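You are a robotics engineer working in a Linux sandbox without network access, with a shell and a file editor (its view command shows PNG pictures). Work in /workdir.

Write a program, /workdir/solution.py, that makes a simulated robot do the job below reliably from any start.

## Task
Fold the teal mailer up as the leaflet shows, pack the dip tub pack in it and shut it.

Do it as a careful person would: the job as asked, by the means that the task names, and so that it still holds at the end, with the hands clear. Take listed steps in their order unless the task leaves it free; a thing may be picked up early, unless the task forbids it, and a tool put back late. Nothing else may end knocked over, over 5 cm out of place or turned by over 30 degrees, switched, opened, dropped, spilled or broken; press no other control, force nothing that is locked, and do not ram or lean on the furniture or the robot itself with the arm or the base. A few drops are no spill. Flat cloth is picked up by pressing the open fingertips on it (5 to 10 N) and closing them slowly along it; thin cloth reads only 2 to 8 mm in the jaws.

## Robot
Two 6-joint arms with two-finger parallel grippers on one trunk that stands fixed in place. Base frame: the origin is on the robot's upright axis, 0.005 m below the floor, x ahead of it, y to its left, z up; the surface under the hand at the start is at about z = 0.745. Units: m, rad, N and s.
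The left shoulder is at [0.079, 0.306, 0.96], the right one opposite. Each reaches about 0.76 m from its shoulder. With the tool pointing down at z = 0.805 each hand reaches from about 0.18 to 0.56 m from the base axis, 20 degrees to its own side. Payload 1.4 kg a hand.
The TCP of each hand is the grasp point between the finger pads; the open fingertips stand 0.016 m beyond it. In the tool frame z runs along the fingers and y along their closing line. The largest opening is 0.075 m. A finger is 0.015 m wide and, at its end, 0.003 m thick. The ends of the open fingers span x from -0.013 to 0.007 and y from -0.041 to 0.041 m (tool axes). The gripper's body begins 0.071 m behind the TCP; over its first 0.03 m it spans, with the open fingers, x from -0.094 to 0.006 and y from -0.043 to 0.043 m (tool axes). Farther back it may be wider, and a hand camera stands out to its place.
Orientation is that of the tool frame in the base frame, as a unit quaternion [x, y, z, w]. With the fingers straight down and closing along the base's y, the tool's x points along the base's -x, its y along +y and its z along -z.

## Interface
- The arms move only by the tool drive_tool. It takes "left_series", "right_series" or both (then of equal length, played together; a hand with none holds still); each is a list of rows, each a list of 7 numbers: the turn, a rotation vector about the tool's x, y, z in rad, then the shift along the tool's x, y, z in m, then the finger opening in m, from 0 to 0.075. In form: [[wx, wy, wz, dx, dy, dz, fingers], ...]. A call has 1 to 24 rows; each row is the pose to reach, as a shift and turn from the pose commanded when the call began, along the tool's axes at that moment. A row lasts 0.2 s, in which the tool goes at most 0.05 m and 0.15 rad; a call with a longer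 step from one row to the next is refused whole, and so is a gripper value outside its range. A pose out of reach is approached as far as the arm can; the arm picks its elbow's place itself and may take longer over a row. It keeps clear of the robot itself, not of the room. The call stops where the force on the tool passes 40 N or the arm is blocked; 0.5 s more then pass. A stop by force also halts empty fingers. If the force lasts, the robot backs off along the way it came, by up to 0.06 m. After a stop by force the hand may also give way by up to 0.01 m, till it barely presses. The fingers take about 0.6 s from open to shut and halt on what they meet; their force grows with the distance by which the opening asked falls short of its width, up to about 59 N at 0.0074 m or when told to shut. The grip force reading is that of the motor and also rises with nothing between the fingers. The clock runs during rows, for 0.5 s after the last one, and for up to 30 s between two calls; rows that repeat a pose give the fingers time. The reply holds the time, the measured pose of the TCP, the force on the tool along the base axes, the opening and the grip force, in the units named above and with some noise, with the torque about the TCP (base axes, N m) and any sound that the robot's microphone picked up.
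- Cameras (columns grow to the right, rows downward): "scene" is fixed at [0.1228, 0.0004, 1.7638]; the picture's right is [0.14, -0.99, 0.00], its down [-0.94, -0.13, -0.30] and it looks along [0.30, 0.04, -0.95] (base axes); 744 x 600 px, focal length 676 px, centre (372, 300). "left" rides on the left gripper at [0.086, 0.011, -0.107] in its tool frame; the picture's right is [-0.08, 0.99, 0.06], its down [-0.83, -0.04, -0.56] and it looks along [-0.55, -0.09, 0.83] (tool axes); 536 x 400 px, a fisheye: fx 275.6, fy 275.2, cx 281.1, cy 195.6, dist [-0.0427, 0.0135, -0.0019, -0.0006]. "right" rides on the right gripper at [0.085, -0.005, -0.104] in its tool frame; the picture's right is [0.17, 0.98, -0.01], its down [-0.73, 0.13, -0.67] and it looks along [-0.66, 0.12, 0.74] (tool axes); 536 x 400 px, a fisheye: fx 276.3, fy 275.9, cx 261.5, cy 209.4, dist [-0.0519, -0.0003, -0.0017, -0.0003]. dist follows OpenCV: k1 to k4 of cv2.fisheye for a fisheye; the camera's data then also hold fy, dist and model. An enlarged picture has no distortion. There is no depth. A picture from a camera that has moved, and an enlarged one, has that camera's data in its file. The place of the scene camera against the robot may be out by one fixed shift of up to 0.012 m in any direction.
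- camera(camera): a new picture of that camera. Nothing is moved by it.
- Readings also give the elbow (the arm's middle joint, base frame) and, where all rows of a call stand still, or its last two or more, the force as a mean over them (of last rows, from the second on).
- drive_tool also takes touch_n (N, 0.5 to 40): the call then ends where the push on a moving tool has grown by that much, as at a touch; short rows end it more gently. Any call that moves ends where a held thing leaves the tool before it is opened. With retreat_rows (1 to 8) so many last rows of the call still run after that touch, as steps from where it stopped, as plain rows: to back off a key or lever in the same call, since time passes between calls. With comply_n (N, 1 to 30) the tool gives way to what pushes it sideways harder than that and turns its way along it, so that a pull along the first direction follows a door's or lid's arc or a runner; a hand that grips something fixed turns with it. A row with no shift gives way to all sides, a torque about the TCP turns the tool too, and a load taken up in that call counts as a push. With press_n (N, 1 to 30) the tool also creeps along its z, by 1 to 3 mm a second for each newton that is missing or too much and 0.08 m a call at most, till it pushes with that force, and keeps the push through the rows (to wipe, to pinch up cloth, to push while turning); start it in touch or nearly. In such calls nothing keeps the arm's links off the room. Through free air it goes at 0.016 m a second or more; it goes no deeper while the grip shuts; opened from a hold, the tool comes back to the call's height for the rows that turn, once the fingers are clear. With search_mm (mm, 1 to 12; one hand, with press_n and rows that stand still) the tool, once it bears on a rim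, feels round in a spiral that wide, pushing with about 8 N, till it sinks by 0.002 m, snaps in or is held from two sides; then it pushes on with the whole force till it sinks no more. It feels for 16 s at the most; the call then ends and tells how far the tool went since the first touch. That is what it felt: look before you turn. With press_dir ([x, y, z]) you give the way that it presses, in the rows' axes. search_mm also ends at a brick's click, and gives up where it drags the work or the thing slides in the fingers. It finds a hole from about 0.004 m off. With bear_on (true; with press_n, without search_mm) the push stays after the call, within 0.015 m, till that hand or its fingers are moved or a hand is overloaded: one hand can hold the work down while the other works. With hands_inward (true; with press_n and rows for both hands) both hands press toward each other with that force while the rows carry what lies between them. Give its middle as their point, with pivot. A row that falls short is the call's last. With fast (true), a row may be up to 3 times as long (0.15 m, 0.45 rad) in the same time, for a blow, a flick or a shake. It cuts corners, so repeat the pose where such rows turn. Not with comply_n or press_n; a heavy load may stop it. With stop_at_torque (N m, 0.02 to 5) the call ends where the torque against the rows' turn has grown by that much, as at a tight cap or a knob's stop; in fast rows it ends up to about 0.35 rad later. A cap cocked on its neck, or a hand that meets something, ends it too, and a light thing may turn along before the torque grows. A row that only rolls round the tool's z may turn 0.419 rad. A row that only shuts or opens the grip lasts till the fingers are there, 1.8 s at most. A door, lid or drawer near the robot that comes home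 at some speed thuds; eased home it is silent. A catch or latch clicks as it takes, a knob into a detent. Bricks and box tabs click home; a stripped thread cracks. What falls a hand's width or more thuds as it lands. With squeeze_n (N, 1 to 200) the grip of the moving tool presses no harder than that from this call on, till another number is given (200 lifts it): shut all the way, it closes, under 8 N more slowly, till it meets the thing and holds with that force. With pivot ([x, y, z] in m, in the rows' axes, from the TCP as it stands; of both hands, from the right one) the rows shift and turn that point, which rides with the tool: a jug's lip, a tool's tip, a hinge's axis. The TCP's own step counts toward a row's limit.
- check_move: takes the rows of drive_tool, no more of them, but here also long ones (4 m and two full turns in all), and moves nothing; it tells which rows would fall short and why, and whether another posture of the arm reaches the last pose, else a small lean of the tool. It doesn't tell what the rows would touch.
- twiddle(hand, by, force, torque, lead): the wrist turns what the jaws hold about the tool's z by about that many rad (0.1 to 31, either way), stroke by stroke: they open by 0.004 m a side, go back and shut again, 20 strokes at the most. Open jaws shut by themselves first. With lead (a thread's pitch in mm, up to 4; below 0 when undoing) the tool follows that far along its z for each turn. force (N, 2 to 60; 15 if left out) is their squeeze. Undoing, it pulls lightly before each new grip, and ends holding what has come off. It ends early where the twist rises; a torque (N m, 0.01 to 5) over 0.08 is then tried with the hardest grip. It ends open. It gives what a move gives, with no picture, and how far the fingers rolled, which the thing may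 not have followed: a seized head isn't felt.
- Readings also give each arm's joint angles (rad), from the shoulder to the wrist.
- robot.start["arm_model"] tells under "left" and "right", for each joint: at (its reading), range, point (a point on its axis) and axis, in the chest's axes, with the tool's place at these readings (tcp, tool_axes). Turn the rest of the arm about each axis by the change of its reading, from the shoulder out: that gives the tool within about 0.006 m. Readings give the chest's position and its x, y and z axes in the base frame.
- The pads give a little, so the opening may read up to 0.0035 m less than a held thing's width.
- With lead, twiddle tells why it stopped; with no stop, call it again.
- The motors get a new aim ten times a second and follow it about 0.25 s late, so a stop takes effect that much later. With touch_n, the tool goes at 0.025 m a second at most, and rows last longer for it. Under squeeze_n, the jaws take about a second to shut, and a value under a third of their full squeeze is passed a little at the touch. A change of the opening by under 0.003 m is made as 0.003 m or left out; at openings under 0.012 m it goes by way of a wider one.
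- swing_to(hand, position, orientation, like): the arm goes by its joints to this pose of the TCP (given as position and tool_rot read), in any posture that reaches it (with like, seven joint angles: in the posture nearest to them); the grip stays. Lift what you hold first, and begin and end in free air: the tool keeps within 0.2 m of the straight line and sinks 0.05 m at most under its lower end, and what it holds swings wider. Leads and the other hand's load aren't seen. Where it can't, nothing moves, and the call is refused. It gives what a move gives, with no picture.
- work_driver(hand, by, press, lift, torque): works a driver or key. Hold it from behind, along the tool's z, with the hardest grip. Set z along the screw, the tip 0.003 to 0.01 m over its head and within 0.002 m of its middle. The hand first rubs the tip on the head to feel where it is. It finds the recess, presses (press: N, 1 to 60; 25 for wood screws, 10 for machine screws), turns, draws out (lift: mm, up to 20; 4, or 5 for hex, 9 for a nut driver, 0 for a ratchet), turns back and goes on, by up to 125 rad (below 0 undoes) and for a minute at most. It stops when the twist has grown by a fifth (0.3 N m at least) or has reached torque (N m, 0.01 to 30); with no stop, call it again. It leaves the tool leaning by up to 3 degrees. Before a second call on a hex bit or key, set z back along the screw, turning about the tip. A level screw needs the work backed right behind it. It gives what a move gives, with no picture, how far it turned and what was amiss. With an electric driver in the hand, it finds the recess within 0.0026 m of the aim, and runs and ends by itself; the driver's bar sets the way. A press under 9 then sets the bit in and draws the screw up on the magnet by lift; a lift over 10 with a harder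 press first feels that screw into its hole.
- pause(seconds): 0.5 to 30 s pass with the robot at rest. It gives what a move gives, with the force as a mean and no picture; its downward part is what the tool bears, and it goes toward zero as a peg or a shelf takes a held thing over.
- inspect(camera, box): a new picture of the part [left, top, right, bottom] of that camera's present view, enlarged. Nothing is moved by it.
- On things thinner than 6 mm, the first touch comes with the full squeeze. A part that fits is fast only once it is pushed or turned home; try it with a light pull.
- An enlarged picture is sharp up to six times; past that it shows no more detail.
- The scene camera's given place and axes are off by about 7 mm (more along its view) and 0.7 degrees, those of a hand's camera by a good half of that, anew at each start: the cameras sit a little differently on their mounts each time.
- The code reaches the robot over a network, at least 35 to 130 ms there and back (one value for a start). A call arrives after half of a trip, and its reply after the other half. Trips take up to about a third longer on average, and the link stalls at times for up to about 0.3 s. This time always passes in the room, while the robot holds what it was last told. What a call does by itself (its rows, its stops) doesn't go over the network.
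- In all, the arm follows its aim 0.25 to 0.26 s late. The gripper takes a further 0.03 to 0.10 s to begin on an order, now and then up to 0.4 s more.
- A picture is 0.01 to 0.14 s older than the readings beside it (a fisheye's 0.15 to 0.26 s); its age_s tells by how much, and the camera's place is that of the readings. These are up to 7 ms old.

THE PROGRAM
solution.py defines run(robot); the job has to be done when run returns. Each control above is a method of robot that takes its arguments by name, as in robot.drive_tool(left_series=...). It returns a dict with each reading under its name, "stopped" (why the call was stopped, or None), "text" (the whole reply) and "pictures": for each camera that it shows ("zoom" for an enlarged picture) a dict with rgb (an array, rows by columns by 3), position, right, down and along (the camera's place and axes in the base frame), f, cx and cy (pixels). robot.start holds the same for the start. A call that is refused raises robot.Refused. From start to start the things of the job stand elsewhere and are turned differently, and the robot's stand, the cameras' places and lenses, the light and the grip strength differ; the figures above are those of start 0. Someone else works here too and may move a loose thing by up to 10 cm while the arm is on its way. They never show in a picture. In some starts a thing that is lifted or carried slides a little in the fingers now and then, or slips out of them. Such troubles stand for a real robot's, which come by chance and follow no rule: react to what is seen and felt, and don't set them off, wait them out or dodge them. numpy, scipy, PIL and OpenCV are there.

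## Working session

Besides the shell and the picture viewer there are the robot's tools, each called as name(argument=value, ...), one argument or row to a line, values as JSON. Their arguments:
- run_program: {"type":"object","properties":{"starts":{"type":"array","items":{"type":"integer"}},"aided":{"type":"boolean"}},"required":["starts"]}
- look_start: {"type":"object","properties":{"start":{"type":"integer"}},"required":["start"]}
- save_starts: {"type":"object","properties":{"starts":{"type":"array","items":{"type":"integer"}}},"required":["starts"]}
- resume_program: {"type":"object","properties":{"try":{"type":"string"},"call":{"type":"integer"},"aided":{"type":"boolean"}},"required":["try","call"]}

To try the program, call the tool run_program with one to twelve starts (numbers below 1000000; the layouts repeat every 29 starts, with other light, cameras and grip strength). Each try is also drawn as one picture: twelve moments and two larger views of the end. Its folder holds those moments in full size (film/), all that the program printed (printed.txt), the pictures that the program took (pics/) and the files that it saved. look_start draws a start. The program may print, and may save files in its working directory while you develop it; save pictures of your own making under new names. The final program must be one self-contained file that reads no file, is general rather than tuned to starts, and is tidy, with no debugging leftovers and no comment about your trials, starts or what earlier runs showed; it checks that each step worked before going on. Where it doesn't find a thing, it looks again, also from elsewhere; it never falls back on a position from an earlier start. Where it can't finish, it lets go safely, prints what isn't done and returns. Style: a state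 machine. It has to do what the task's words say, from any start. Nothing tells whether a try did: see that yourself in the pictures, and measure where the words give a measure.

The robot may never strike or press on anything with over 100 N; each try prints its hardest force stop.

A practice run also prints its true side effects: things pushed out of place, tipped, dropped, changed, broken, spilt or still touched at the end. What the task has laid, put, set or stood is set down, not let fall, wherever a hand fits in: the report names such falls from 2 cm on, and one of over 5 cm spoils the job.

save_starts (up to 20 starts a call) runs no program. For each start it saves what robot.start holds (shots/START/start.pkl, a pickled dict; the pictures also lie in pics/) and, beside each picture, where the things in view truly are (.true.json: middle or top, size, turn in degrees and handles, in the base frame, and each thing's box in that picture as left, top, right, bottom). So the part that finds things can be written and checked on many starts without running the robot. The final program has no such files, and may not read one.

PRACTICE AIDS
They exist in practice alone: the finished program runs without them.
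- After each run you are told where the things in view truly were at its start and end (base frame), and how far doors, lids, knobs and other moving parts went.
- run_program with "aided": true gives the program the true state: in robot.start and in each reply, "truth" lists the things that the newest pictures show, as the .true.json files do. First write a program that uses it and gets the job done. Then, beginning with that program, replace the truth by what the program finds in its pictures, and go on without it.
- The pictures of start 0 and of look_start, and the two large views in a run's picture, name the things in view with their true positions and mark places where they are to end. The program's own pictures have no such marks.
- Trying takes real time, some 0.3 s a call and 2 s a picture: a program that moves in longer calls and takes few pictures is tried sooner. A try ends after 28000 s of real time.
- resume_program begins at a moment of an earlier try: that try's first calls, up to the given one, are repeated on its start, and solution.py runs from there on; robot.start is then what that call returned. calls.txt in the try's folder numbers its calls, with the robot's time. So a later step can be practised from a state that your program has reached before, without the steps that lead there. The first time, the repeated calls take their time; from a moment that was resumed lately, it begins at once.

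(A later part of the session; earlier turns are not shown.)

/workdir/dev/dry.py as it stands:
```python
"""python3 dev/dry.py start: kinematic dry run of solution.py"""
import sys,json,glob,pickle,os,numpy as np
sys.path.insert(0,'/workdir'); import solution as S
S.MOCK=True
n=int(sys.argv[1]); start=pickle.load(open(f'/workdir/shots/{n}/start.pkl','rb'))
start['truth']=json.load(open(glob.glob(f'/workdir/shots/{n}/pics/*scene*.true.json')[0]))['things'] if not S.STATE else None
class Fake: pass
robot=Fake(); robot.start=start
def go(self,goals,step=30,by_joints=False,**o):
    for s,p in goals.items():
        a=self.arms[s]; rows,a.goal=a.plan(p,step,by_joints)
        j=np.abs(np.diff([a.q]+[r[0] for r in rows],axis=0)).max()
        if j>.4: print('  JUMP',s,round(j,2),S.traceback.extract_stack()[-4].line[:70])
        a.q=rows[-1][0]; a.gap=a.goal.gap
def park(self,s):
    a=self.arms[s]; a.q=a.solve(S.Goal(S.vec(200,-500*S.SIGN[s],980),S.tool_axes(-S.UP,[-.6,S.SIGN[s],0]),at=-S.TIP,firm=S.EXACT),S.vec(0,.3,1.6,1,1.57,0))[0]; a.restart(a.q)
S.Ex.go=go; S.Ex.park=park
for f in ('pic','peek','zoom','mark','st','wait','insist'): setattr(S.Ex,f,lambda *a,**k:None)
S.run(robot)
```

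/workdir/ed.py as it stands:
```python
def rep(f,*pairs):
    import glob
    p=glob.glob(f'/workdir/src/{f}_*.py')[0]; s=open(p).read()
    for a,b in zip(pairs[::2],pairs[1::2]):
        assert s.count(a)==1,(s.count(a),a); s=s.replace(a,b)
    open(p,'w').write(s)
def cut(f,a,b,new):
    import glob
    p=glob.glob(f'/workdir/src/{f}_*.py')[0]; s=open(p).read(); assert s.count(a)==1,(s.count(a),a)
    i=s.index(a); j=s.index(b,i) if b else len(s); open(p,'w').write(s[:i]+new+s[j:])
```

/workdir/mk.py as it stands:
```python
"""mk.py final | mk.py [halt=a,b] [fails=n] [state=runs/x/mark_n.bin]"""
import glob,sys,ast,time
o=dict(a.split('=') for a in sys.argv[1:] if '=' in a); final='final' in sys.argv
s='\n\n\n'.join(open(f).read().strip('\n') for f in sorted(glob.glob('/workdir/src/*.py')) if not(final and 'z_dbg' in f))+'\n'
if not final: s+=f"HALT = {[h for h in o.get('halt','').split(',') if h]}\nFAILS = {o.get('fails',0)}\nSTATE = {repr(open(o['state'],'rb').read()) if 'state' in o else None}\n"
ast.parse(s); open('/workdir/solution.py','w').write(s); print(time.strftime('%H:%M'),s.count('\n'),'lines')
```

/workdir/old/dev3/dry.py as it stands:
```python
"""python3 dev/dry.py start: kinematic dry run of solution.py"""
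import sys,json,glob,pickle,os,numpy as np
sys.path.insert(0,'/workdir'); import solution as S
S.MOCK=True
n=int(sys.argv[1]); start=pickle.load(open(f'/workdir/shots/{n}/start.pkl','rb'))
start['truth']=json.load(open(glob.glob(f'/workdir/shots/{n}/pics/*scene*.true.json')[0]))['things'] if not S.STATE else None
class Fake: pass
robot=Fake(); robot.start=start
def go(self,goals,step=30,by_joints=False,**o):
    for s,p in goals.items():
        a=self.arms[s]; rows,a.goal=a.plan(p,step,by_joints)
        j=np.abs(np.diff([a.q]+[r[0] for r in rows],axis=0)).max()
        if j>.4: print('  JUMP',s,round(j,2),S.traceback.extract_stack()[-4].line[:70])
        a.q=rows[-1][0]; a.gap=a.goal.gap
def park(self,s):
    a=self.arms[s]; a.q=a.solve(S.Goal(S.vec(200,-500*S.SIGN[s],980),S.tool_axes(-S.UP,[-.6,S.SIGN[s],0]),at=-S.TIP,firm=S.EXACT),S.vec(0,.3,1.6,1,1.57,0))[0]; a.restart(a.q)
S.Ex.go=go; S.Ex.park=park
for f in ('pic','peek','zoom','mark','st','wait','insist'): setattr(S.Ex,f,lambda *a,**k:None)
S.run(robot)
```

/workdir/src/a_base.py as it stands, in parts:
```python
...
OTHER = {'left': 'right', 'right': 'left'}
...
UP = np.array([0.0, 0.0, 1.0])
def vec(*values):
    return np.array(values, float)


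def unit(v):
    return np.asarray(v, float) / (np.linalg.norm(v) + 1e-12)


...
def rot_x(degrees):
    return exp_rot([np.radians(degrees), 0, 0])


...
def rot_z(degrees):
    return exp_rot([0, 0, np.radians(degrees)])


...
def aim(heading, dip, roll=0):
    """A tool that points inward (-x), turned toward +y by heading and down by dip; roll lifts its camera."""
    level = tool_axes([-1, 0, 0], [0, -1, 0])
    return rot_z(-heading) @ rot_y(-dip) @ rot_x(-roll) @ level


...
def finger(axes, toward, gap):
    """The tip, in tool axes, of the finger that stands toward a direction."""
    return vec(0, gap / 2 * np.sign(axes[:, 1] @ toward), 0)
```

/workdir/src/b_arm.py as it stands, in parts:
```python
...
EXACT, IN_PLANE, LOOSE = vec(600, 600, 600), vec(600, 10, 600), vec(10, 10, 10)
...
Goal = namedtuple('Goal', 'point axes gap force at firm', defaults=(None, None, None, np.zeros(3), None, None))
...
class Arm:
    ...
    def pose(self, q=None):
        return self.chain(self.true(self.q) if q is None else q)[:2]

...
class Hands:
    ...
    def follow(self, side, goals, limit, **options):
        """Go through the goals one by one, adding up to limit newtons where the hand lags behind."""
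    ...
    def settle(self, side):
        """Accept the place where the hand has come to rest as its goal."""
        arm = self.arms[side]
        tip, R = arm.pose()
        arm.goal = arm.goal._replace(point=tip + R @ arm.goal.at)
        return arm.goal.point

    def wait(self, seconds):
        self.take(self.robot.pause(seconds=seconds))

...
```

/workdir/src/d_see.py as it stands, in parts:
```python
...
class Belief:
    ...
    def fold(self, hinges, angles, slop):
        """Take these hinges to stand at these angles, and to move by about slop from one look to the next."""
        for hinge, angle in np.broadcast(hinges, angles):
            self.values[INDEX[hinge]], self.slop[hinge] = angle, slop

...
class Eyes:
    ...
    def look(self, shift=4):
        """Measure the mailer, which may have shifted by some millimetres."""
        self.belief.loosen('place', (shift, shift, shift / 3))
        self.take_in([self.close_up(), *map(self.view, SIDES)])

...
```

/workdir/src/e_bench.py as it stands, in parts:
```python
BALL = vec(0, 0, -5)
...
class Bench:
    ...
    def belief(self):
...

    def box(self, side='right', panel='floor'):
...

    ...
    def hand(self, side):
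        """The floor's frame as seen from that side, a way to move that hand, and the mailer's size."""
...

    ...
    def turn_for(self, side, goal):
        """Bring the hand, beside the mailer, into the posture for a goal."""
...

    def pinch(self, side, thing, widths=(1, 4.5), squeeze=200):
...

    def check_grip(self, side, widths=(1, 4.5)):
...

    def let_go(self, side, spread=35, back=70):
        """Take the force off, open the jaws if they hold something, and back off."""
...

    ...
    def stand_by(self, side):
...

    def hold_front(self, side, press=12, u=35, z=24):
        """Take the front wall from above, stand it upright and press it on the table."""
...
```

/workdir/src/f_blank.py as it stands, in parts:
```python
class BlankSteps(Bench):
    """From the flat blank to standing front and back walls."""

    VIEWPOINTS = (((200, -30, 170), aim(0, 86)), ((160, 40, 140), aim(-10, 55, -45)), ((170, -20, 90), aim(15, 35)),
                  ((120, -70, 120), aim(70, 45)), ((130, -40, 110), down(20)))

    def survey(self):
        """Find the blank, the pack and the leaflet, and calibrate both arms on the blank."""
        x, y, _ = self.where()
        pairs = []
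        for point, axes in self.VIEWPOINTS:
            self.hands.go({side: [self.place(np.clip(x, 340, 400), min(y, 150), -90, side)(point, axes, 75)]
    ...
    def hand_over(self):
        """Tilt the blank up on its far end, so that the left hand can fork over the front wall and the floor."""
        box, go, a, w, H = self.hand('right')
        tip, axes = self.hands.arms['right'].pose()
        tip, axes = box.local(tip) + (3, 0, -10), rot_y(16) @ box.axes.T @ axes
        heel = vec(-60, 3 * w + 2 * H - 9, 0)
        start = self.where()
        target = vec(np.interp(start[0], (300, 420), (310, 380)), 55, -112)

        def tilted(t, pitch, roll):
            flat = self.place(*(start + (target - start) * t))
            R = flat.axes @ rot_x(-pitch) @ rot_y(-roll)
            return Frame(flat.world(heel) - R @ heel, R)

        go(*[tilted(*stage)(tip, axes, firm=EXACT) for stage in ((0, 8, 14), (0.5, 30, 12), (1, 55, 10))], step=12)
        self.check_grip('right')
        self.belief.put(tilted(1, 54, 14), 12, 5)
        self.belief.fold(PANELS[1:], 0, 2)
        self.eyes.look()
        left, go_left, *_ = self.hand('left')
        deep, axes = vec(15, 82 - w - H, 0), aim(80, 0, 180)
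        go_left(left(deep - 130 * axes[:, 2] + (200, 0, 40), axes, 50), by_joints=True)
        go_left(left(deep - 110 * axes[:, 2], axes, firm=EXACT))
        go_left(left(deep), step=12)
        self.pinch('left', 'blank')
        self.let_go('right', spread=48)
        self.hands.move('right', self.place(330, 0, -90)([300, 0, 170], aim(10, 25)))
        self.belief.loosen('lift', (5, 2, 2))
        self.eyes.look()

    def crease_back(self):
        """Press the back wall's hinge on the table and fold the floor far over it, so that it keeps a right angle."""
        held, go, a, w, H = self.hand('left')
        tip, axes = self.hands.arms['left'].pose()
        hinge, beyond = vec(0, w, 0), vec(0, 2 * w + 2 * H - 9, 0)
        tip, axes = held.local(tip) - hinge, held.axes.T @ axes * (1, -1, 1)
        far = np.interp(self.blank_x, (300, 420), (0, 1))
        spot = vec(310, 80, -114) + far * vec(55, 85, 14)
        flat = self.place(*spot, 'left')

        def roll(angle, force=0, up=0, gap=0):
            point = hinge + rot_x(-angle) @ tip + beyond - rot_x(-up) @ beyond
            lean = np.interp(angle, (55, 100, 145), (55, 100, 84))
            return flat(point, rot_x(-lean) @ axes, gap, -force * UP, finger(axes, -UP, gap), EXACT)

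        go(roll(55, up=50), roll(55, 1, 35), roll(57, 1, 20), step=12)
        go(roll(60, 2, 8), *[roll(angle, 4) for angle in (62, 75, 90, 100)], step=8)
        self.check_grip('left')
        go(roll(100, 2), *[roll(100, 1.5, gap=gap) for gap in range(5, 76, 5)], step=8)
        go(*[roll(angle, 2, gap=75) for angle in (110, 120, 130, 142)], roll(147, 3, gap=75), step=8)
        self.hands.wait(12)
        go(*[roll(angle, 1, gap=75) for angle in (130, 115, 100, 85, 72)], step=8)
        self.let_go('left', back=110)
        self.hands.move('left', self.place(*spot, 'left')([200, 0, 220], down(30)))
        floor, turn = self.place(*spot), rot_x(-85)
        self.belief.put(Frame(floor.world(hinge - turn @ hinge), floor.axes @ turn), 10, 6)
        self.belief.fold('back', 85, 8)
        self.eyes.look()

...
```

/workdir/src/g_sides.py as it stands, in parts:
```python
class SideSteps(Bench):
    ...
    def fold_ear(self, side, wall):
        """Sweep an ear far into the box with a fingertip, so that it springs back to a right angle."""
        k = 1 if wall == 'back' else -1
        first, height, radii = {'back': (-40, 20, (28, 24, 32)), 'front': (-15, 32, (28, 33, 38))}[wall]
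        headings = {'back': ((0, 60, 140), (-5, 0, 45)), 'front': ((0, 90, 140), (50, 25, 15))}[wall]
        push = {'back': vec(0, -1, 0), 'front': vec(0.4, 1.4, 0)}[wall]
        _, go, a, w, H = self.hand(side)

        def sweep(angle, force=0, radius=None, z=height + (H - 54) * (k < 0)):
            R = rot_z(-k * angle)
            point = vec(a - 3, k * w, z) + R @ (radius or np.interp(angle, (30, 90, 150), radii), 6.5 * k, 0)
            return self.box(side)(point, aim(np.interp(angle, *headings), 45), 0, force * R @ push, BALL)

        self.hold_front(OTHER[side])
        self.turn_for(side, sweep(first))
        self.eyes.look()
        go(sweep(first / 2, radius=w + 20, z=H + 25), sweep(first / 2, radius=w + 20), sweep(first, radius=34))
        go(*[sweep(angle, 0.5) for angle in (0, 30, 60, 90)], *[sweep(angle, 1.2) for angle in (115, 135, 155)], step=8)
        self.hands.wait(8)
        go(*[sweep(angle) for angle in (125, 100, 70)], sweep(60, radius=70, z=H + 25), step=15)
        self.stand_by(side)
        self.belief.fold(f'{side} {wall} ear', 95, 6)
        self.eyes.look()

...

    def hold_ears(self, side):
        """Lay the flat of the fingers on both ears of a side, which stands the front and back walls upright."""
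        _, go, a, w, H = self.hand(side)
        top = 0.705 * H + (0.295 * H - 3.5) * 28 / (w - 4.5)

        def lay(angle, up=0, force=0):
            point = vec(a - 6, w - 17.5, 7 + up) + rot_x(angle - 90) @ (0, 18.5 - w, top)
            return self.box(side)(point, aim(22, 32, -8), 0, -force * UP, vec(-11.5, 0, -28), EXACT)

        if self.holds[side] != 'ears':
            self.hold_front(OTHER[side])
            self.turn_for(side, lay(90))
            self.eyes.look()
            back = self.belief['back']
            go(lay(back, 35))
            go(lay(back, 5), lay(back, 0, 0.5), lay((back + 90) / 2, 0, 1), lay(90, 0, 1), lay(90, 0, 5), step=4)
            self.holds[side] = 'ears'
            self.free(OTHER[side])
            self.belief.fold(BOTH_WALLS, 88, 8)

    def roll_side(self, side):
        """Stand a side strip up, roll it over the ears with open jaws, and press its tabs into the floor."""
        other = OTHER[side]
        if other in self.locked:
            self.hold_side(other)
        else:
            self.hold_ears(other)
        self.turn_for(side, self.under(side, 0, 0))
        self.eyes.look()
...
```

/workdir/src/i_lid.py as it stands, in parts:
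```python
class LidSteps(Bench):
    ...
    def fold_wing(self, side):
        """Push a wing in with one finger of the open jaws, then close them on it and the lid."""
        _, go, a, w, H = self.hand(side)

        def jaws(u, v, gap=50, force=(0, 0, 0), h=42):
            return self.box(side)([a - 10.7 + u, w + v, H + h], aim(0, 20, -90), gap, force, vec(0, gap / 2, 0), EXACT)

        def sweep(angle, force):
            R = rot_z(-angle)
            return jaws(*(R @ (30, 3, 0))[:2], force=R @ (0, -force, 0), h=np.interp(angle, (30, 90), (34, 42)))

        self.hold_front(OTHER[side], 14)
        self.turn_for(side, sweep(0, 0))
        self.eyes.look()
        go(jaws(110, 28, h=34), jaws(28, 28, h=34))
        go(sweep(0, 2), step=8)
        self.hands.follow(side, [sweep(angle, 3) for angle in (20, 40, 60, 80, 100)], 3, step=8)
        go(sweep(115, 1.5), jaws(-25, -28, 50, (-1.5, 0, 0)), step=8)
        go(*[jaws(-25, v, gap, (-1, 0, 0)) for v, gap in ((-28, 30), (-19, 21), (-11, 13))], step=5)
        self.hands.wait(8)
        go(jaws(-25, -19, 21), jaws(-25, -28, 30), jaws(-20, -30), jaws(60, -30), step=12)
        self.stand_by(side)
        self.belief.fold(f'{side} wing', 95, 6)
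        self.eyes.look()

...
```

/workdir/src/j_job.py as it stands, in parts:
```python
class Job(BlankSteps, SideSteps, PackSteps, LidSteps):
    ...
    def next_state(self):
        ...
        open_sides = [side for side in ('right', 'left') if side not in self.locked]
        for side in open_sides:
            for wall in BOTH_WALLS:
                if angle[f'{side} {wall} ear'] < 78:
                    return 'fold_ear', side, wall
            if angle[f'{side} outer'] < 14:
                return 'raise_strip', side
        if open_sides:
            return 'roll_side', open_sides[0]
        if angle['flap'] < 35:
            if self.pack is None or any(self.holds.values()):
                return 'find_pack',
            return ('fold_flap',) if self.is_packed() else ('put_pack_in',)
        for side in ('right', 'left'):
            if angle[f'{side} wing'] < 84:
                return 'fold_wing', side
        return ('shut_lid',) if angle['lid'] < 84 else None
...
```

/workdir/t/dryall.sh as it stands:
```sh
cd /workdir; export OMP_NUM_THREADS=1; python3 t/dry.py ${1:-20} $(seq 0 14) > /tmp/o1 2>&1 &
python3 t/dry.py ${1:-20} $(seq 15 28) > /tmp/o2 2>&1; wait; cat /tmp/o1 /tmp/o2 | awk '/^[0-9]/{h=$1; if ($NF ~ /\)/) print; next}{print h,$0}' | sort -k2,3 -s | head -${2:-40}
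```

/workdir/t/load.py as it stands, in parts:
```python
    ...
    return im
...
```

```bash
cd /workdir && cat ed.py && cat > /tmp/p1.py <<'E'
import sys; sys.path.insert(0,'/workdir')
from ed import *
rep('f', "vec(15, 82 - w - H, 0)", "vec(15, self.FORK + 6 - w - H, 0)",
 "    VIEWPOINTS = (", "    FORK = 71\n    VIEWPOINTS = (")
cut('f', "        def roll(angle, force=0, up=0, gap=0):", "        self.let_go('left', back=110)", '''        def roll(angle, force=0, up=0, gap=None):
            """Past upright the jaws open as the card slants in them, and the palm bears on its edge."""
            lean = np.interp(angle, (55, 100, 125, 145), (55, 100, 100, 94))
            slant = np.radians(min(angle, 137) - lean) * (gap is None)
            gap = gap or min(75, 2 * self.FORK * np.tan(slant))
            point = hinge + rot_x(-angle) @ (tip + (0, self.FORK / np.cos(slant) - self.FORK, 0))
            point += beyond - rot_x(-up) @ beyond
            return flat(point, rot_x(-lean) @ axes, gap, -force * UP, finger(axes, -UP, gap), EXACT)

        go(roll(55, up=50), roll(57, 1, 35), roll(61, 1, 20), step=12)
        go(roll(65, 2, 8), *[roll(angle, 4) for angle in (68, 80, 90, 100)], step=8)
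        self.check_grip('left')
        go(*[roll(angle, np.interp(angle, (105, 125), (4, 3))) for angle in range(102, 147, 2)], step=8)
        self.hands.wait(12)
        go(*[roll(angle, 1, gap=75) for angle in (130, 115, 100, 85, 72)], step=8)
''')
cut('g', "        k = 1 if wall == 'back' else -1", "        self.stand_by(side)\n        self.belief.fold(f'{side} {wall} ear'", '''        _, go, a, w, H = self.hand(side)
        k = 1 if wall == 'back' else -1
        first, heights, radii = {'back': (-40, (24, 22, 14), (28, 24, 32)), 'front': (-15, (H - 22,) * 3, (28, 33, 38))}[wall]
        headings = {'back': ((0, 60, 140), (-5, 0, 45)), 'front': ((0, 90, 140), (50, 25, 15))}[wall]
        push = {'back': vec(0, -1.3, -0.8), 'front': vec(0.4, 1.4, 0)}[wall]

        def sweep(angle, force=0, radius=None, height=None):
            R, stages = rot_z(-k * angle), (30, 90, 150)
            lean = np.interp(angle, (-20, *stages), vec(0, 1, 1, 0.6) * (90 - self.belief[wall]))
            spot = radius or np.interp(angle, stages, radii), 6.5 * k, height or np.interp(angle, stages, heights)
            point = vec(a - 3, k * w, 0) + rot_x(-k * lean) @ R @ spot
            return self.box(side)(point, aim(np.interp(angle, *headings), 45), 0, force * R @ push, BALL)

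        self.hold_front(OTHER[side])
        self.turn_for(side, sweep(first))
        self.eyes.look()
        go(sweep(first / 2, radius=w + 20, height=H + 25), sweep(first / 2, radius=w + 20), sweep(first, radius=34))
        go(*[sweep(angle, 0.5) for angle in (0, 30, 60, 90)], sweep(115, 1.2), sweep(135, 1.2), step=8)
        self.hands.follow(side, [sweep(155, 1.2)], 2, step=8)
        self.hands.wait(8)
        go(*[sweep(angle) for angle in (125, 100, 70)], sweep(60, radius=70, height=H + 25), step=15)
''')
cut('g', "    def hold_ears(self, side):", "    def roll_side(self, side):", '''    def comb_ears(self, side):
        """Stroke the back ear down with the flat of the fingers till they lie on the front ear too."""
        _, go, a, w, H = self.hand(side)
        spot = vec(0, 18.5 - w, 0.705 * H + (0.295 * H - 3.5) * 28 / (w - 4.5))

        def lay(angle, up=0, rub=0, press=0):
            arm = rot_x(angle - 90) @ spot
            force = rub * rot_x(155) @ unit(arm) - press * UP
            return self.box(side)(arm + (a - 6, w - 17.5, 7 + up), aim(22, 32, -8), 0, force, vec(-11.5, 0, -28), EXACT)

        self.hold_front(OTHER[side])
        self.turn_for(side, lay(90))
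        self.eyes.look()
        slip = 2
        for _ in range(4):
            start = self.belief['back'] - slip
            go(lay(start, 25))
            go(lay(start, 5), lay(start, press=2), *[lay(angle, rub=3) for angle in np.linspace(start, 90, 5)[1:]],
               lay(90, press=4), step=4)
            self.holds[side] = 'ears'
            self.belief.fold('back', 86, 8)
            self.eyes.look()
            if self.belief['back'] > 85:
                break
            slip += 89 - self.belief['back']
            go(lay(90), lay(80, 25))
            self.belief.fold('back', 72, 8)
            self.eyes.look()

    def hold_ears(self, side):
        """Pinch both ears of a side where they meet, which keeps the front and back walls upright."""
        def grip(z):
            return self.box(side)([a - 3, 0, z], rot_x(30) @ aim(0, 90), 45, at=vec(-8, 0, -25), firm=IN_PLANE)

        _, go, a, w, H = self.hand(side)
        self.comb_ears(OTHER[side])
        self.turn_for(side, grip(H))
        self.eyes.look()
        go(grip(H + 45))
        go(grip(35), step=10)
        self.pinch(side, 'ears')
        self.hands.settle(side)
        go(Goal(axes=self.hands.arms[side].pose()[1], force=-5 * UP, firm=EXACT))

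''')
rep('j', "open_sides[0]", "open_sides[-1]")
E
python3 /tmp/p1.py && sh t/dryall.sh 2>&1 | tail -20
```

```text
def rep(f,*pairs):
    import glob
    p=glob.glob(f'/workdir/src/{f}_*.py')[0]; s=open(p).read()
    for a,b in zip(pairs[::2],pairs[1::2]):
        assert s.count(a)==1,(s.count(a),a); s=s.replace(a,b)
    open(p,'w').write(s)
def cut(f,a,b,new):
    import glob
    p=glob.glob(f'/workdir/src/{f}_*.py')[0]; s=open(p).read(); assert s.count(a)==1,(s.count(a),a)
    i=s.index(a); j=s.index(b,i) if b else len(s); open(p,'w').write(s[:i]+new+s[j:])
22     align:50 dev r 22 [-22 2 0]
22     align:52 dev r 23 [-23 0 -2]
22     align:53 dev r 22 [-22 0 -1]
21     crease_back:160 UNMET l 13 [0.3 1.2 0.6 1.5 1.4 -1.4]
0     crease_back:162 UNMET l 8 [0.5 1.2 0.6 1.5 1.4 -1.4]
3     crease_back:162 UNMET l 13 [0.3 1.2 0.6 1.5 1.4 -1.4]
5     crease_back:162 UNMET l 9 [0.4 1.1 0.6 1.5 1.4 -1.4]
9     crease_back:162 UNMET l 13 [0.3 1.2 0.6 1.5 1.4 -1.4]
13     crease_back:162 UNMET l 9 [0.6 1.2 0.6 1.5 1.4 -1.4]
21     crease_back:162 UNMET l 23 [0.3 1.2 0.6 1.5 1.4 -1.4]
24     crease_back:162 UNMET l 11 [0.3 1.2 0.6 1.5 1.4 -1.4]
23     fold_flap:22 ARMS b -5 
25     fold_flap:22 ARMS b -4 
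22     fold_flap:24 ARMS b -5 
23     fold_flap:24 ARMS b -5 
25     fold_flap:24 ARMS b -4 
3     park_pack:64 jump r 81 
8     take_pack:46 dev r 29 [0 -29 0]
20     take_pack:46 dev r 37 [1 -37 0]
```

```bash
cd /workdir && cat t/dry.py t/dryall.sh | head -90; python3 t/dry.py 15 21 3 | head -20
```

```text
"""kinematic dry run: dry.py start..."""
exec(open('/workdir/t/load.py').read())
import traceback
class Fake: Refused=KeyError
def caller(): return next(f'{f.name}:{f.lineno}' for f in traceback.extract_stack()[-2::-1] if f.name not in ('go','move','<lambda>','plan','<dictcomp>','say','turn_for','stand_by','free','let_go'))
def say(kind,side,value,text=''):
    k=(caller(),kind,side[0])
    if value>SAID.get(k,(-1e9,))[0]: SAID[k]=(value,text)
def go(self,goals,step=30,by_joints=False,**o):
    paths={}
    for s,p in goals.items():
        a=self.arms[s]; qs=[a.q]
        for g in p:
            try: rows,a.goal=a.plan([g],step,by_joints)
            except Trouble as e:
                g2=Goal(*[old if new is None else new for old,new in zip(a.goal,g._replace(firm=LOOSE) if g.axes is not None and g.firm is None else g)]); q,u=a.solve(g2,EASY_POSTURE if by_joints else a.q)
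                say('UNMET',s,u,fmt(q,1)); a.goal=g2._replace(axes=a.pose(q)[1]); rows=[(q,g2.gap,g2.force)]
            a.row=rows[-1]; a.q=rows[-1][0]; qs+=[r[0] for r in rows]
            if g.axes is not None:
                d=np.degrees(log_rot(g.axes.T@a.goal.axes))
                if np.linalg.norm(d)>DEV and not by_joints: say('dev',s,np.linalg.norm(d),fmt(d))
        j=np.abs(np.diff(qs,axis=0)).max()
        if j>.45: say('jump',s,j*100)
        a.gap=a.goal.gap+2*(a.goal.gap==0 and (J.holds[s] not in (None,'ears','floor') or caller().startswith('pinch:'))); paths[s]=qs
    for i in range(0,max(map(len,paths.values()))+1,2):
        v=Fake(); v.name='scene'; v.arms=self.arms; v.postures={s:(paths[s][min(i,len(paths[s])-1)] if s in paths else a.q,a.gap) for s,a in self.arms.items()}
        L,R=np.split(View.balls(v,J.belief.values),2); d=(np.linalg.norm(L[:,None,:3]-R[:,:3],axis=2)-L[:,3:]-R[:,3]).min()
        if d<5: say('ARMS','both',-d)
Hands.go=go; Hands.wait=lambda s,t:None
def park(self,s):
    a=self.arms[s]; a.q=a.solve(Goal(vec(200,-500*SIGN[s],980),tool_axes(-UP,[-.6,SIGN[s],0]),at=-TIP,firm=EXACT),vec(0,.3,1.6,1,1.57,0))[0]; a.restart(a.q)
Hands.park=park; Bench.require=lambda *a:None
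for f in ('look','find','calibrate'): setattr(Eyes,f,lambda *a:None)
Eyes.pack=lambda s,v: W.pack.copy()
old=PackSteps.set_pack_down
def spd(self,goal):
    old(self,goal); y=goal.axes[:,1]; W.pack=vec(*goal.point[:2],np.degrees(np.arctan2(y[1],y[0]))+90)
PackSteps.set_pack_down=spd
DEV=float(sys.argv[1])
for n in map(int,sys.argv[2:]):
    s=pickle.load(open(f'shots/{n}/start.pkl','rb')); T={t['name']:t for f in sorted(glob.glob(f'shots/{n}/pics/*.true.json')) for t in json.load(open(f))['things']}
    r=Fake(); r.start=s; r.camera=lambda camera:s; J=Job(r); e=J.eyes; W=Fake(); SAID={}
    e.overview=e.view('scene'); e.belief.search(e.overview); e.take_in([e.overview]); lf=e.leaflet(); e.leaflet=lambda:lf; e.view=lambda *a:None
    m=T['teal mailer']; J.belief.values[6:8]+=np.array(m['centre'][:2])*1000-J.where()[:2]-(5,0); J.belief.values[3]=m['centre'][2]*1000-4
    for a in J.hands.arms.values(): a.table=J.belief.values[3]
    t=T['dip tub pack']; W.pack=vec(t['centre'][0]*1000-5,t['centre'][1]*1000,t['yaw']); head=f"{n} {fmt(J.where())} pack{fmt(W.pack)}"
    while (st:=J.next_state()) and J.tries[st]<2:
        J.tries[st]+=1; getattr(J,st[0])(*st[1:])
        if st[0]=='align': J.belief.put(J.place(J.blank_x,70,-92),1,1)
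        if st[0]=='park_pack': head+='>'+fmt(W.pack)
    print(head,f'x{J.blank_x:.0f}/{J.box_x:.0f}',st or '')
    for k,(v,text) in SAID.items(): print('   ',*k,f'{v:.0f}',text)
cd /workdir; export OMP_NUM_THREADS=1; python3 t/dry.py ${1:-20} $(seq 0 14) > /tmp/o1 2>&1 &
python3 t/dry.py ${1:-20} $(seq 15 28) > /tmp/o2 2>&1; wait; cat /tmp/o1 /tmp/o2 | awk '/^[0-9]/{h=$1; if ($NF ~ /\)/) print; next}{print h,$0}' | sort -k2,3 -s | head -${2:-40}
21 [444 167 -114] pack[443 -139 -4]>[600 -215 195] x420/420 
    crease_back:160 UNMET l 13 [0.3 1.2 0.6 1.5 1.4 -1.4]
    crease_back:162 UNMET l 23 [0.3 1.2 0.6 1.5 1.4 -1.4]
3 [472 74 -62] pack[669 -263 -84]>[600 -215 195] x420/420 
    take_pack:46 dev r 20 [-18 -9 0]
    park_pack:64 jump r 81 
    crease_back:162 UNMET l 13 [0.3 1.2 0.6 1.5 1.4 -1.4]
```

```bash
cd /workdir && cat > /tmp/p1.py <<'E'
import sys; sys.path.insert(0,'/workdir')
from ed import *
rep('f', "lean = np.interp(angle, (55, 100, 125, 145), (55, 100, 100, 94))", "lean = min(angle, np.interp(angle, (120, 145), (100, 95)) - 6 * far)",
 "for angle in (68, 80, 90, 100)]", "for angle in (68, 80, 94)]", "range(102, 147, 2)", "range(96, 147, 2)",
 "go(roll(55, up=50), roll(57, 1, 35), roll(61, 1, 20), step=12)", "go(roll(55, up=50), roll(57, 1, 35), roll(61, 1, 20), step=12)")
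E
python3 /tmp/p1.py && python3 t/dry.py 25 21 3 0 24 13 6 4
```

```text
21 [444 167 -114] pack[443 -139 -4]>[600 -215 195] x420/420 
3 [472 74 -62] pack[669 -263 -84]>[600 -215 195] x420/420 
    park_pack:64 jump r 81 
0 [326 260 -92] pack[425 19 107]>[555 -215 180] x326/375 
24 [435 63 -103] pack[383 -281 33]>[600 -215 195] x420/420 
13 [273 224 -87] pack[379 -180 -25]>[555 -215 180] x300/375 
6 [298 27 -128] pack[318 -253 135]>[505 -255 270] x299/375 
4 [307 120 -111] pack[362 -157 137]>[565 -215 195] x307/375 
```

```bash
cd /workdir && python3 mk.py
```

```text
15:07 1627 lines
```

run_program(
  starts=[1,24,11,21],
  aided=true,
)

```text
start 1: the program ran to its end; ended at 149 s after 104 calls; force stops 0; side effects: tub mailer right inner is still touched; picture: runs/082_start1/film.png
truly, at the start (base frame, m): teal mailer middle [0.304, 0.076, 0.737], turned -93.0 degrees; dip tub pack middle [0.604, -0.197, 0.756], turned 151.0 degrees; teal mailer inside top [0.308, 0.076, 0.738], turned -93.0 degrees; teal mailer left outer wall middle [0.311, 0.199, 0.737], turned to -0.0 degrees (shut 90.0, open 0.0); teal mailer left front ear middle [0.234, 0.195, 0.737], turned to -0.0 degrees (shut 90.0, open 0.0); teal mailer left wall top middle [0.313, 0.229, 0.737], turned to 0.0 degrees (shut 90.0, open 0.0); teal mailer left back ear middle [0.387, 0.187, 0.737], turned to 0.0 degrees (shut 90.0, open 0.0); teal mailer left inner wall middle [0.314, 0.259, 0.737], turned to 0.0 degrees (shut 90.0, open 0.0); teal mailer front wall middle [0.227, 0.08, 0.737], turned to -0.0 degrees (shut 90.0, open 0.0); teal mailer back wall middle [0.382, 0.072, 0.737], turned to -0.0 degrees (shut 90.0, open 0.0); teal mailer left lid wing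 middle [0.465, 0.171, 0.737], turned to 0.0 degrees (shut 90.0, open 0.0); teal mailer lid middle [0.459, 0.068, 0.737], turned to -0.0 degrees (shut 90.0, open 0.0); teal mailer right outer wall middle [0.298, -0.047, 0.737], turned to -0.0 degrees (shut 90.0, open 0.0); teal mailer right front ear middle [0.221, -0.035, 0.737], turned to -0.0 degrees (shut 90.0, open 0.0); teal mailer right back ear middle [0.375, -0.043, 0.737], turned to 0.0 degrees (shut 90.0, open 0.0); teal mailer right wall top middle [0.296, -0.077, 0.737], turned to 0.0 degrees (shut 90.0, open 0.0)
truly, at the end (base frame, m): teal mailer middle [0.412, 0.015, 0.94], turned -100.0 degrees; dip tub pack middle [0.551, -0.213, 0.756], turned 180.0 degrees; teal mailer inside top [0.415, 0.014, 0.938], turned -100.0 degrees; teal mailer right inner wall middle [0.383, -0.164, 0.965], turned to 1.5 degrees (shut 90.0, open 0.0); teal mailer right wall top middle [0.387, -0.135, 0.96], turned to 1.5 degrees (shut 90.0, open 0.0); teal mailer right outer wall middle [0.391, -0.106, 0.956], turned to 1.5 degrees (shut 90.0, open 0.0); teal mailer right front ear middle [0.35, -0.082, 1.016], turned to 0.0 degrees (shut 90.0, open 0.0); teal mailer right back ear middle [0.435, -0.113, 0.893], turned to 0.0 degrees (shut 90.0, open 0.0); teal mailer left front ear middle [0.39, 0.143, 0.988], turned to 0.0 degrees (shut 90.0, open 0.0); teal mailer left inner wall middle [0.446, 0.194, 0.918], turned to 0.4 degrees (shut 90.0, open 0.0); teal mailer right lid wing middle [0.484, -0.119, 0.831], turned to 0.0 degrees (shut 90.0, open 0.0); teal mailer left wall top middle [0.44, 0.165, 0.921], turned to 0.6 degrees (shut 90.0, open 0.0); teal mailer left outer wall middle [0.434, 0.135, 0.925],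 turned to 0.8 degrees (shut 90.0, open 0.0); teal mailer front wall middle [0.369, 0.03, 1.003], turned to 0.0 degrees (shut 90.0, open 0.0); teal mailer back wall middle [0.456, -0.001, 0.877], turned to 2.2 degrees (shut 90.0, open 0.0); teal mailer lid middle [0.502, -0.017, 0.818], turned to 1.9 degrees (shut 90.0, open 0.0)
truly, parts that move: teal mailer left outer wall turns from 90 (shut) to 0 (open) degrees: -0 at the start, -0 to 0.8 on the way, 0.8 at the end; teal mailer left front ear turns from 90 (shut) to 0 (open) degrees: -0 at the start, -0 to -0 on the way, 0 at the end; teal mailer left wall top turns from 90 (shut) to 0 (open) degrees: 0 at the start, 0 to 0.6 on the way, 0.6 at the end; teal mailer left back ear turns from 90 (shut) to 0 (open) degrees: 0 at the start, 0 to 0 on the way, 0 at the end; teal mailer left inner wall turns from 90 (shut) to 0 (open) degrees: 0 at the start, 0 to 0.4 on the way, 0.4 at the end; teal mailer front wall turns from 90 (shut) to 0 (open) degrees: -0 at the start, -0 to -0 on the way, 0 at the end; teal mailer back wall turns from 90 (shut) to 0 (open) degrees: -0 at the start, -0 to 2.2 on the way, 2.2 at the end; teal mailer left lid wing turns from 90 (shut) to 0 (open) degrees: 0 at the start, 0 to 0 on the way, 0 at the end
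fold_back: the left hand cannot reach [ 343.   73. 1040.]
HALT failed fold_back

start 24: the program ran to its end; ended at 604 s after 432 calls; force stops 0; side effects: dip pack is still touched; picture: runs/082_start24/film.png
truly, at the start (base frame, m): teal mailer middle [0.44, 0.063, 0.739], turned -103.0 degrees; dip tub pack middle [0.388, -0.281, 0.758], turned 33.0 degrees; teal mailer inside top [0.445, 0.062, 0.74], turned -103.0 degrees; teal mailer right inner wall middle [0.397, -0.129, 0.739], turned to 0.0 degrees (shut 90.0, open 0.0); teal mailer right wall top middle [0.404, -0.098, 0.739], turned to 0.0 degrees (shut 90.0, open 0.0); teal mailer right outer wall middle [0.411, -0.066, 0.739], turned to -0.0 degrees (shut 90.0, open 0.0); teal mailer right front ear middle [0.329, -0.04, 0.739], turned to -0.0 degrees (shut 90.0, open 0.0); teal mailer right back ear middle [0.496, -0.078, 0.739], turned to 0.0 degrees (shut 90.0, open 0.0); teal mailer right lid wing middle [0.584, -0.085, 0.739], turned to 0.0 degrees (shut 90.0, open 0.0); teal mailer front wall middle [0.356, 0.082, 0.739], turned to 0.0 degrees (shut 90.0, open 0.0); teal mailer back wall middle [0.525, 0.044, 0.739], turned to -0.0 degrees (shut 90.0, open 0.0); teal mailer left inner wall middle [0.484, 0.255, 0.739], turned to 0.0 degrees (shut 90.0, open 0.0); teal mailer left front ear middle [0.385, 0.204, 0.739], turned to -0.0 degrees (shut 90.0, open 0.0); teal mailer left wall top middle [0.477, 0.224, 0.739], turned to 0.0 degrees (shut 90.0, open 0.0); teal mailer lid middle [0.608, 0.025, 0.739], turned to -0.0 degrees (shut 90.0, open 0.0); teal mailer left outer wall middle [0.47, 0.193, 0.739], turned to -0.0 degrees (shut 90.0, open 0.0)
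truly, at the end (base frame, m): teal mailer middle [0.415, 0.012, 0.739], turned -106.0 degrees; dip tub pack middle [0.419, -0.216, 0.771], turned 87.0 degrees; teal mailer inside top [0.419, 0.01, 0.74], turned -106.0 degrees; teal mailer right lid wing middle [0.439, -0.113, 0.854], turned to 1.5 degrees (shut 90.0, open 0.0); teal mailer right outer wall middle [0.387, -0.088, 0.768], turned to 89.6 degrees (shut 90.0, open 0.0); teal mailer right wall top middle [0.388, -0.085, 0.798], turned to 79.5 degrees (shut 90.0, open 0.0); teal mailer right inner wall middle [0.389, -0.081, 0.77], turned to 99.7 degrees (shut 90.0, open 0.0); teal mailer right front ear middle [0.356, -0.076, 0.767], turned to 89.5 degrees (shut 90.0, open 0.0); teal mailer back wall middle [0.471, -0.004, 0.768], turned to 89.9 degrees (shut 90.0, open 0.0); teal mailer lid middle [0.47, -0.004, 0.853], turned to 0.5 degrees (shut 90.0, open 0.0); teal mailer front wall middle [0.359, 0.027, 0.768], turned to 89.3 degrees (shut 90.0, open 0.0); teal mailer tuck flap middle [0.469, -0.004, 0.935], turned to 1.2 degrees (shut 90.0, open 0.0); teal mailer left inner wall middle [0.441, 0.105, 0.77], turned to 99.5 degrees (shut 90.0, open 0.0); teal mailer left wall top middle [0.442, 0.108, 0.798], turned to 79.7 degrees (shut 90.0, open 0.0); teal mailer left outer wall middle [0.443, 0.111, 0.768], turned to 89.6 degrees (shut 90.0, open 0.0); teal mailer left front ear middle [0.41, 0.117, 0.767], turned to 89.6 degrees (shut 90.0, open 0.0)
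truly, parts that move: teal mailer right inner wall turns from 90 (shut) to 0 (open) degrees: 0 at the start, 0 to 109 on the way, 99.7 at the end; teal mailer right wall top turns from 90 (shut) to 0 (open) degrees: 0 at the start, 0 to 99.7 on the way, 79.5 at the end; teal mailer right outer wall turns from 90 (shut) to 0 (open) degrees: -0 at the start, -0 to 90.5 on the way, 89.6 at the end; teal mailer right front ear turns from 90 (shut) to 0 (open) degrees: -0 at the start, -0.8 to 164.5 on the way, 89.5 at the end; teal mailer right back ear turns from 90 (shut) to 0 (open) degrees: 0 at the start, -0.1 to 135.8 on the way, 89.5 at the end; teal mailer right lid wing turns from 90 (shut) to 0 (open) degrees: 0 at the start, 0 to 1.5 on the way, 1.5 at the end; teal mailer front wall turns from 90 (shut) to 0 (open) degrees: 0 at the start, -4.2 to 109 on the way, 89.3 at the end; teal mailer back wall turns from 90 (shut) to 0 (open) degrees: -0 at the start, -0 to 134.5 on the way, 89.9 at the end
put_pack_in: the mailer does not look as expected
HALT failed put_pack_in

start 11: the program ran to its end; ended at 544 s after 412 calls; force stops 0; side effects: tub mailer right front ear is still touched; tub mailer right back ear is still touched; tub mailer left roll is still touched; tub mailer left inner is still touched; picture: runs/082_start11/film.png
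truly, at the start (base frame, m): teal mailer middle [0.269, 0.107, 0.732], turned -89.0 degrees; dip tub pack middle [0.363, -0.185, 0.751], turned 174.0 degrees; teal mailer inside top [0.273, 0.107, 0.734], turned -89.0 degrees; teal mailer right inner wall middle [0.274, -0.097, 0.732], turned to 0.0 degrees (shut 90.0, open 0.0); teal mailer right wall top middle [0.273, -0.062, 0.732], turned to 0.0 degrees (shut 90.0, open 0.0); teal mailer right outer wall middle [0.272, -0.027, 0.732], turned to -0.0 degrees (shut 90.0, open 0.0); teal mailer right back ear middle [0.358, -0.013, 0.732], turned to 0.0 degrees (shut 90.0, open 0.0); teal mailer back wall middle [0.356, 0.109, 0.732], turned to -0.0 degrees (shut 90.0, open 0.0); teal mailer left back ear middle [0.351, 0.232, 0.732], turned to 0.0 degrees (shut 90.0, open 0.0); teal mailer left outer wall middle [0.265, 0.241, 0.732], turned to -0.0 degrees (shut 90.0, open 0.0); teal mailer right front ear middle [0.186, -0.017, 0.732], turned to -0.0 degrees (shut 90.0, open 0.0); teal mailer front wall middle [0.181, 0.105, 0.732], turned to -0.0 degrees (shut 90.0, open 0.0); teal mailer right lid wing middle [0.445, -0.002, 0.732], turned to 0.0 degrees (shut 90.0, open 0.0); teal mailer left wall top middle [0.264, 0.276, 0.732], turned to 0.0 degrees (shut 90.0, open 0.0); teal mailer lid middle [0.442, 0.111, 0.732], turned to -0.0 degrees (shut 90.0, open 0.0); teal mailer left front ear middle [0.18, 0.227, 0.732], turned to -0.0 degrees (shut 90.0, open 0.0)
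truly, at the end (base frame, m): teal mailer middle [0.403, -0.004, 0.732], turned -90.0 degrees; dip tub pack middle [0.573, -0.212, 0.751], turned -165.0 degrees; teal mailer inside top [0.407, -0.004, 0.734], turned -90.0 degrees; teal mailer left wall top middle [0.403, 0.082, 0.796], turned to 68.0 degrees (shut 90.0, open 0.0); teal mailer right outer wall middle [0.402, -0.136, 0.742], turned to 17.9 degrees (shut 90.0, open 0.0); teal mailer right front ear middle [0.355, -0.1, 0.77], turned to 93.8 degrees (shut 90.0, open 0.0); teal mailer right back ear middle [0.442, -0.101, 0.768], turned to 92.7 degrees (shut 90.0, open 0.0); teal mailer left inner wall middle [0.403, 0.048, 0.794], turned to 16.4 degrees (shut 90.0, open 0.0); teal mailer left back ear middle [0.453, 0.074, 0.765], turned to 145.1 degrees (shut 90.0, open 0.0); teal mailer left outer wall middle [0.403, 0.092, 0.764], turned to 100.6 degrees (shut 90.0, open 0.0); teal mailer left lid wing middle [0.491, 0.11, 0.846], turned to -1.4 degrees (shut 90.0, open 0.0); teal mailer right wall top middle [0.402, -0.17, 0.753], turned to 0.5 degrees (shut 90.0, open 0.0); teal mailer left front ear middle [0.353, 0.083, 0.769], turned to 118.9 degrees (shut 90.0, open 0.0); teal mailer back wall middle [0.467, -0.004, 0.763], turned to 74.7 degrees (shut 90.0, open 0.0); teal mailer lid middle [0.49, -0.004, 0.846], turned to -0.6 degrees (shut 90.0, open 0.0); teal mailer right inner wall middle [0.402, -0.203, 0.764], turned to 0.6 degrees (shut 90.0, open 0.0)
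truly, parts that move: teal mailer right inner wall turns from 90 (shut) to 0 (open) degrees: 0 at the start, -0.7 to 11.8 on the way, 0.6 at the end; teal mailer right wall top turns from 90 (shut) to 0 (open) degrees: 0 at the start, -1.1 to 10.8 on the way, 0.5 at the end; teal mailer right outer wall turns from 90 (shut) to 0 (open) degrees: -0 at the start, -0.1 to 56 on the way, 17.9 at the end; teal mailer right back ear turns from 90 (shut) to 0 (open) degrees: 0 at the start, -0.2 to 151.9 on the way, 92.7 at the end; teal mailer back wall turns from 90 (shut) to 0 (open) degrees: -0 at the start, -0 to 135.4 on the way, 74.7 at the end; teal mailer left back ear turns from 90 (shut) to 0 (open) degrees: 0 at the start, -0.1 to 148.3 on the way, 145.1 at the end; teal mailer left outer wall turns from 90 (shut) to 0 (open) degrees: -0 at the start, -0.2 to 100.9 on the way, 100.6 at the end; teal mailer right front ear turns from 90 (shut) to 0 (open) degrees: -0 at the start, -0 to 164.7 on the way, 93.8 at the end
roll_side left: the left hand has no side wall
HALT failed roll_side_left

start 21: the program ran to its end; ended at 88 s after 46 calls; force stops 0; side effects: dip pack is still touched; picture: runs/082_start21/film.png
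truly, at the start (base frame, m): teal mailer middle [0.449, 0.167, 0.739], turned -114.0 degrees; dip tub pack middle [0.448, -0.139, 0.757], turned -4.0 degrees; teal mailer inside top [0.453, 0.165, 0.74], turned -114.0 degrees; teal mailer left front ear middle [0.415, 0.31, 0.739], turned to -0.0 degrees (shut 90.0, open 0.0); teal mailer front wall middle [0.366, 0.203, 0.739], turned to 0.0 degrees (shut 90.0, open 0.0); teal mailer left outer wall middle [0.499, 0.282, 0.739], turned to -0.0 degrees (shut 90.0, open 0.0); teal mailer left wall top middle [0.513, 0.313, 0.739], turned to 0.0 degrees (shut 90.0, open 0.0); teal mailer left inner wall middle [0.526, 0.344, 0.739], turned to 0.0 degrees (shut 90.0, open 0.0); teal mailer right front ear middle [0.32, 0.094, 0.739], turned to -0.0 degrees (shut 90.0, open 0.0); teal mailer left back ear middle [0.577, 0.239, 0.739], turned to 0.0 degrees (shut 90.0, open 0.0); teal mailer back wall middle [0.532, 0.13, 0.739], turned to -0.0 degrees (shut 90.0, open 0.0); teal mailer right outer wall middle [0.398, 0.051, 0.739], turned to -0.0 degrees (shut 90.0, open 0.0); teal mailer right wall top middle [0.385, 0.02, 0.739], turned to 0.0 degrees (shut 90.0, open 0.0); teal mailer right back ear middle [0.483, 0.023, 0.739], turned to 0.0 degrees (shut 90.0, open 0.0); teal mailer right inner wall middle [0.371, -0.01, 0.739], turned to 0.0 degrees (shut 90.0, open 0.0); teal mailer left lid wing middle [0.656, 0.192, 0.739], turned to 0.0 degrees (shut 90.0, open 0.0)
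truly, at the end (base frame, m): teal mailer middle [0.449, 0.167, 0.739], turned -114.0 degrees; dip tub pack middle [0.416, -0.114, 0.756], turned -5.0 degrees; teal mailer inside top [0.453, 0.165, 0.74], turned -114.0 degrees; teal mailer right inner wall middle [0.371, -0.01, 0.739], turned to 0.0 degrees (shut 90.0, open 0.0); teal mailer right back ear middle [0.483, 0.023, 0.739], turned to 0.0 degrees (shut 90.0, open 0.0); teal mailer right lid wing middle [0.571, -0.003, 0.739], turned to 0.0 degrees (shut 90.0, open 0.0); teal mailer right wall top middle [0.385, 0.02, 0.739], turned to 0.0 degrees (shut 90.0, open 0.0); teal mailer right outer wall middle [0.398, 0.051, 0.739], turned to -0.0 degrees (shut 90.0, open 0.0); teal mailer right front ear middle [0.32, 0.094, 0.739], turned to -0.0 degrees (shut 90.0, open 0.0); teal mailer back wall middle [0.532, 0.13, 0.739], turned to -0.0 degrees (shut 90.0, open 0.0); teal mailer left front ear middle [0.415, 0.31, 0.739], turned to -0.0 degrees (shut 90.0, open 0.0); teal mailer lid middle [0.613, 0.095, 0.739], turned to -0.0 degrees (shut 90.0, open 0.0); teal mailer tuck flap middle [0.691, 0.061, 0.739], turned to -0.0 degrees (shut 90.0, open 0.0); teal mailer front wall middle [0.366, 0.203, 0.739], turned to 0.0 degrees (shut 90.0, open 0.0); teal mailer left wall top middle [0.513, 0.313, 0.739], turned to 0.0 degrees (shut 90.0, open 0.0); teal mailer left inner wall middle [0.526, 0.344, 0.739], turned to 0.0 degrees (shut 90.0, open 0.0)
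truly, parts that move: teal mailer left front ear turns from 90 (shut) to 0 (open) degrees: -0 at the start, -0 to -0 on the way, -0 at the end; teal mailer front wall turns from 90 (shut) to 0 (open) degrees: 0 at the start, 0 to 0 on the way, 0 at the end; teal mailer left outer wall turns from 90 (shut) to 0 (open) degrees: -0 at the start, -0 to -0 on the way, -0 at the end; teal mailer left wall top turns from 90 (shut) to 0 (open) degrees: 0 at the start, 0 to 0 on the way, 0 at the end; teal mailer left inner wall turns from 90 (shut) to 0 (open) degrees: 0 at the start, 0 to 0 on the way, 0 at the end; teal mailer right front ear turns from 90 (shut) to 0 (open) degrees: -0 at the start, -0 to -0 on the way, -0 at the end; teal mailer left back ear turns from 90 (shut) to 0 (open) degrees: 0 at the start, 0 to 0 on the way, 0 at the end; teal mailer back wall turns from 90 (shut) to 0 (open) degrees: -0 at the start, -0 to -0 on the way, -0 at the end
park_pack: the right hand has no pack
HALT failed park_pack
```

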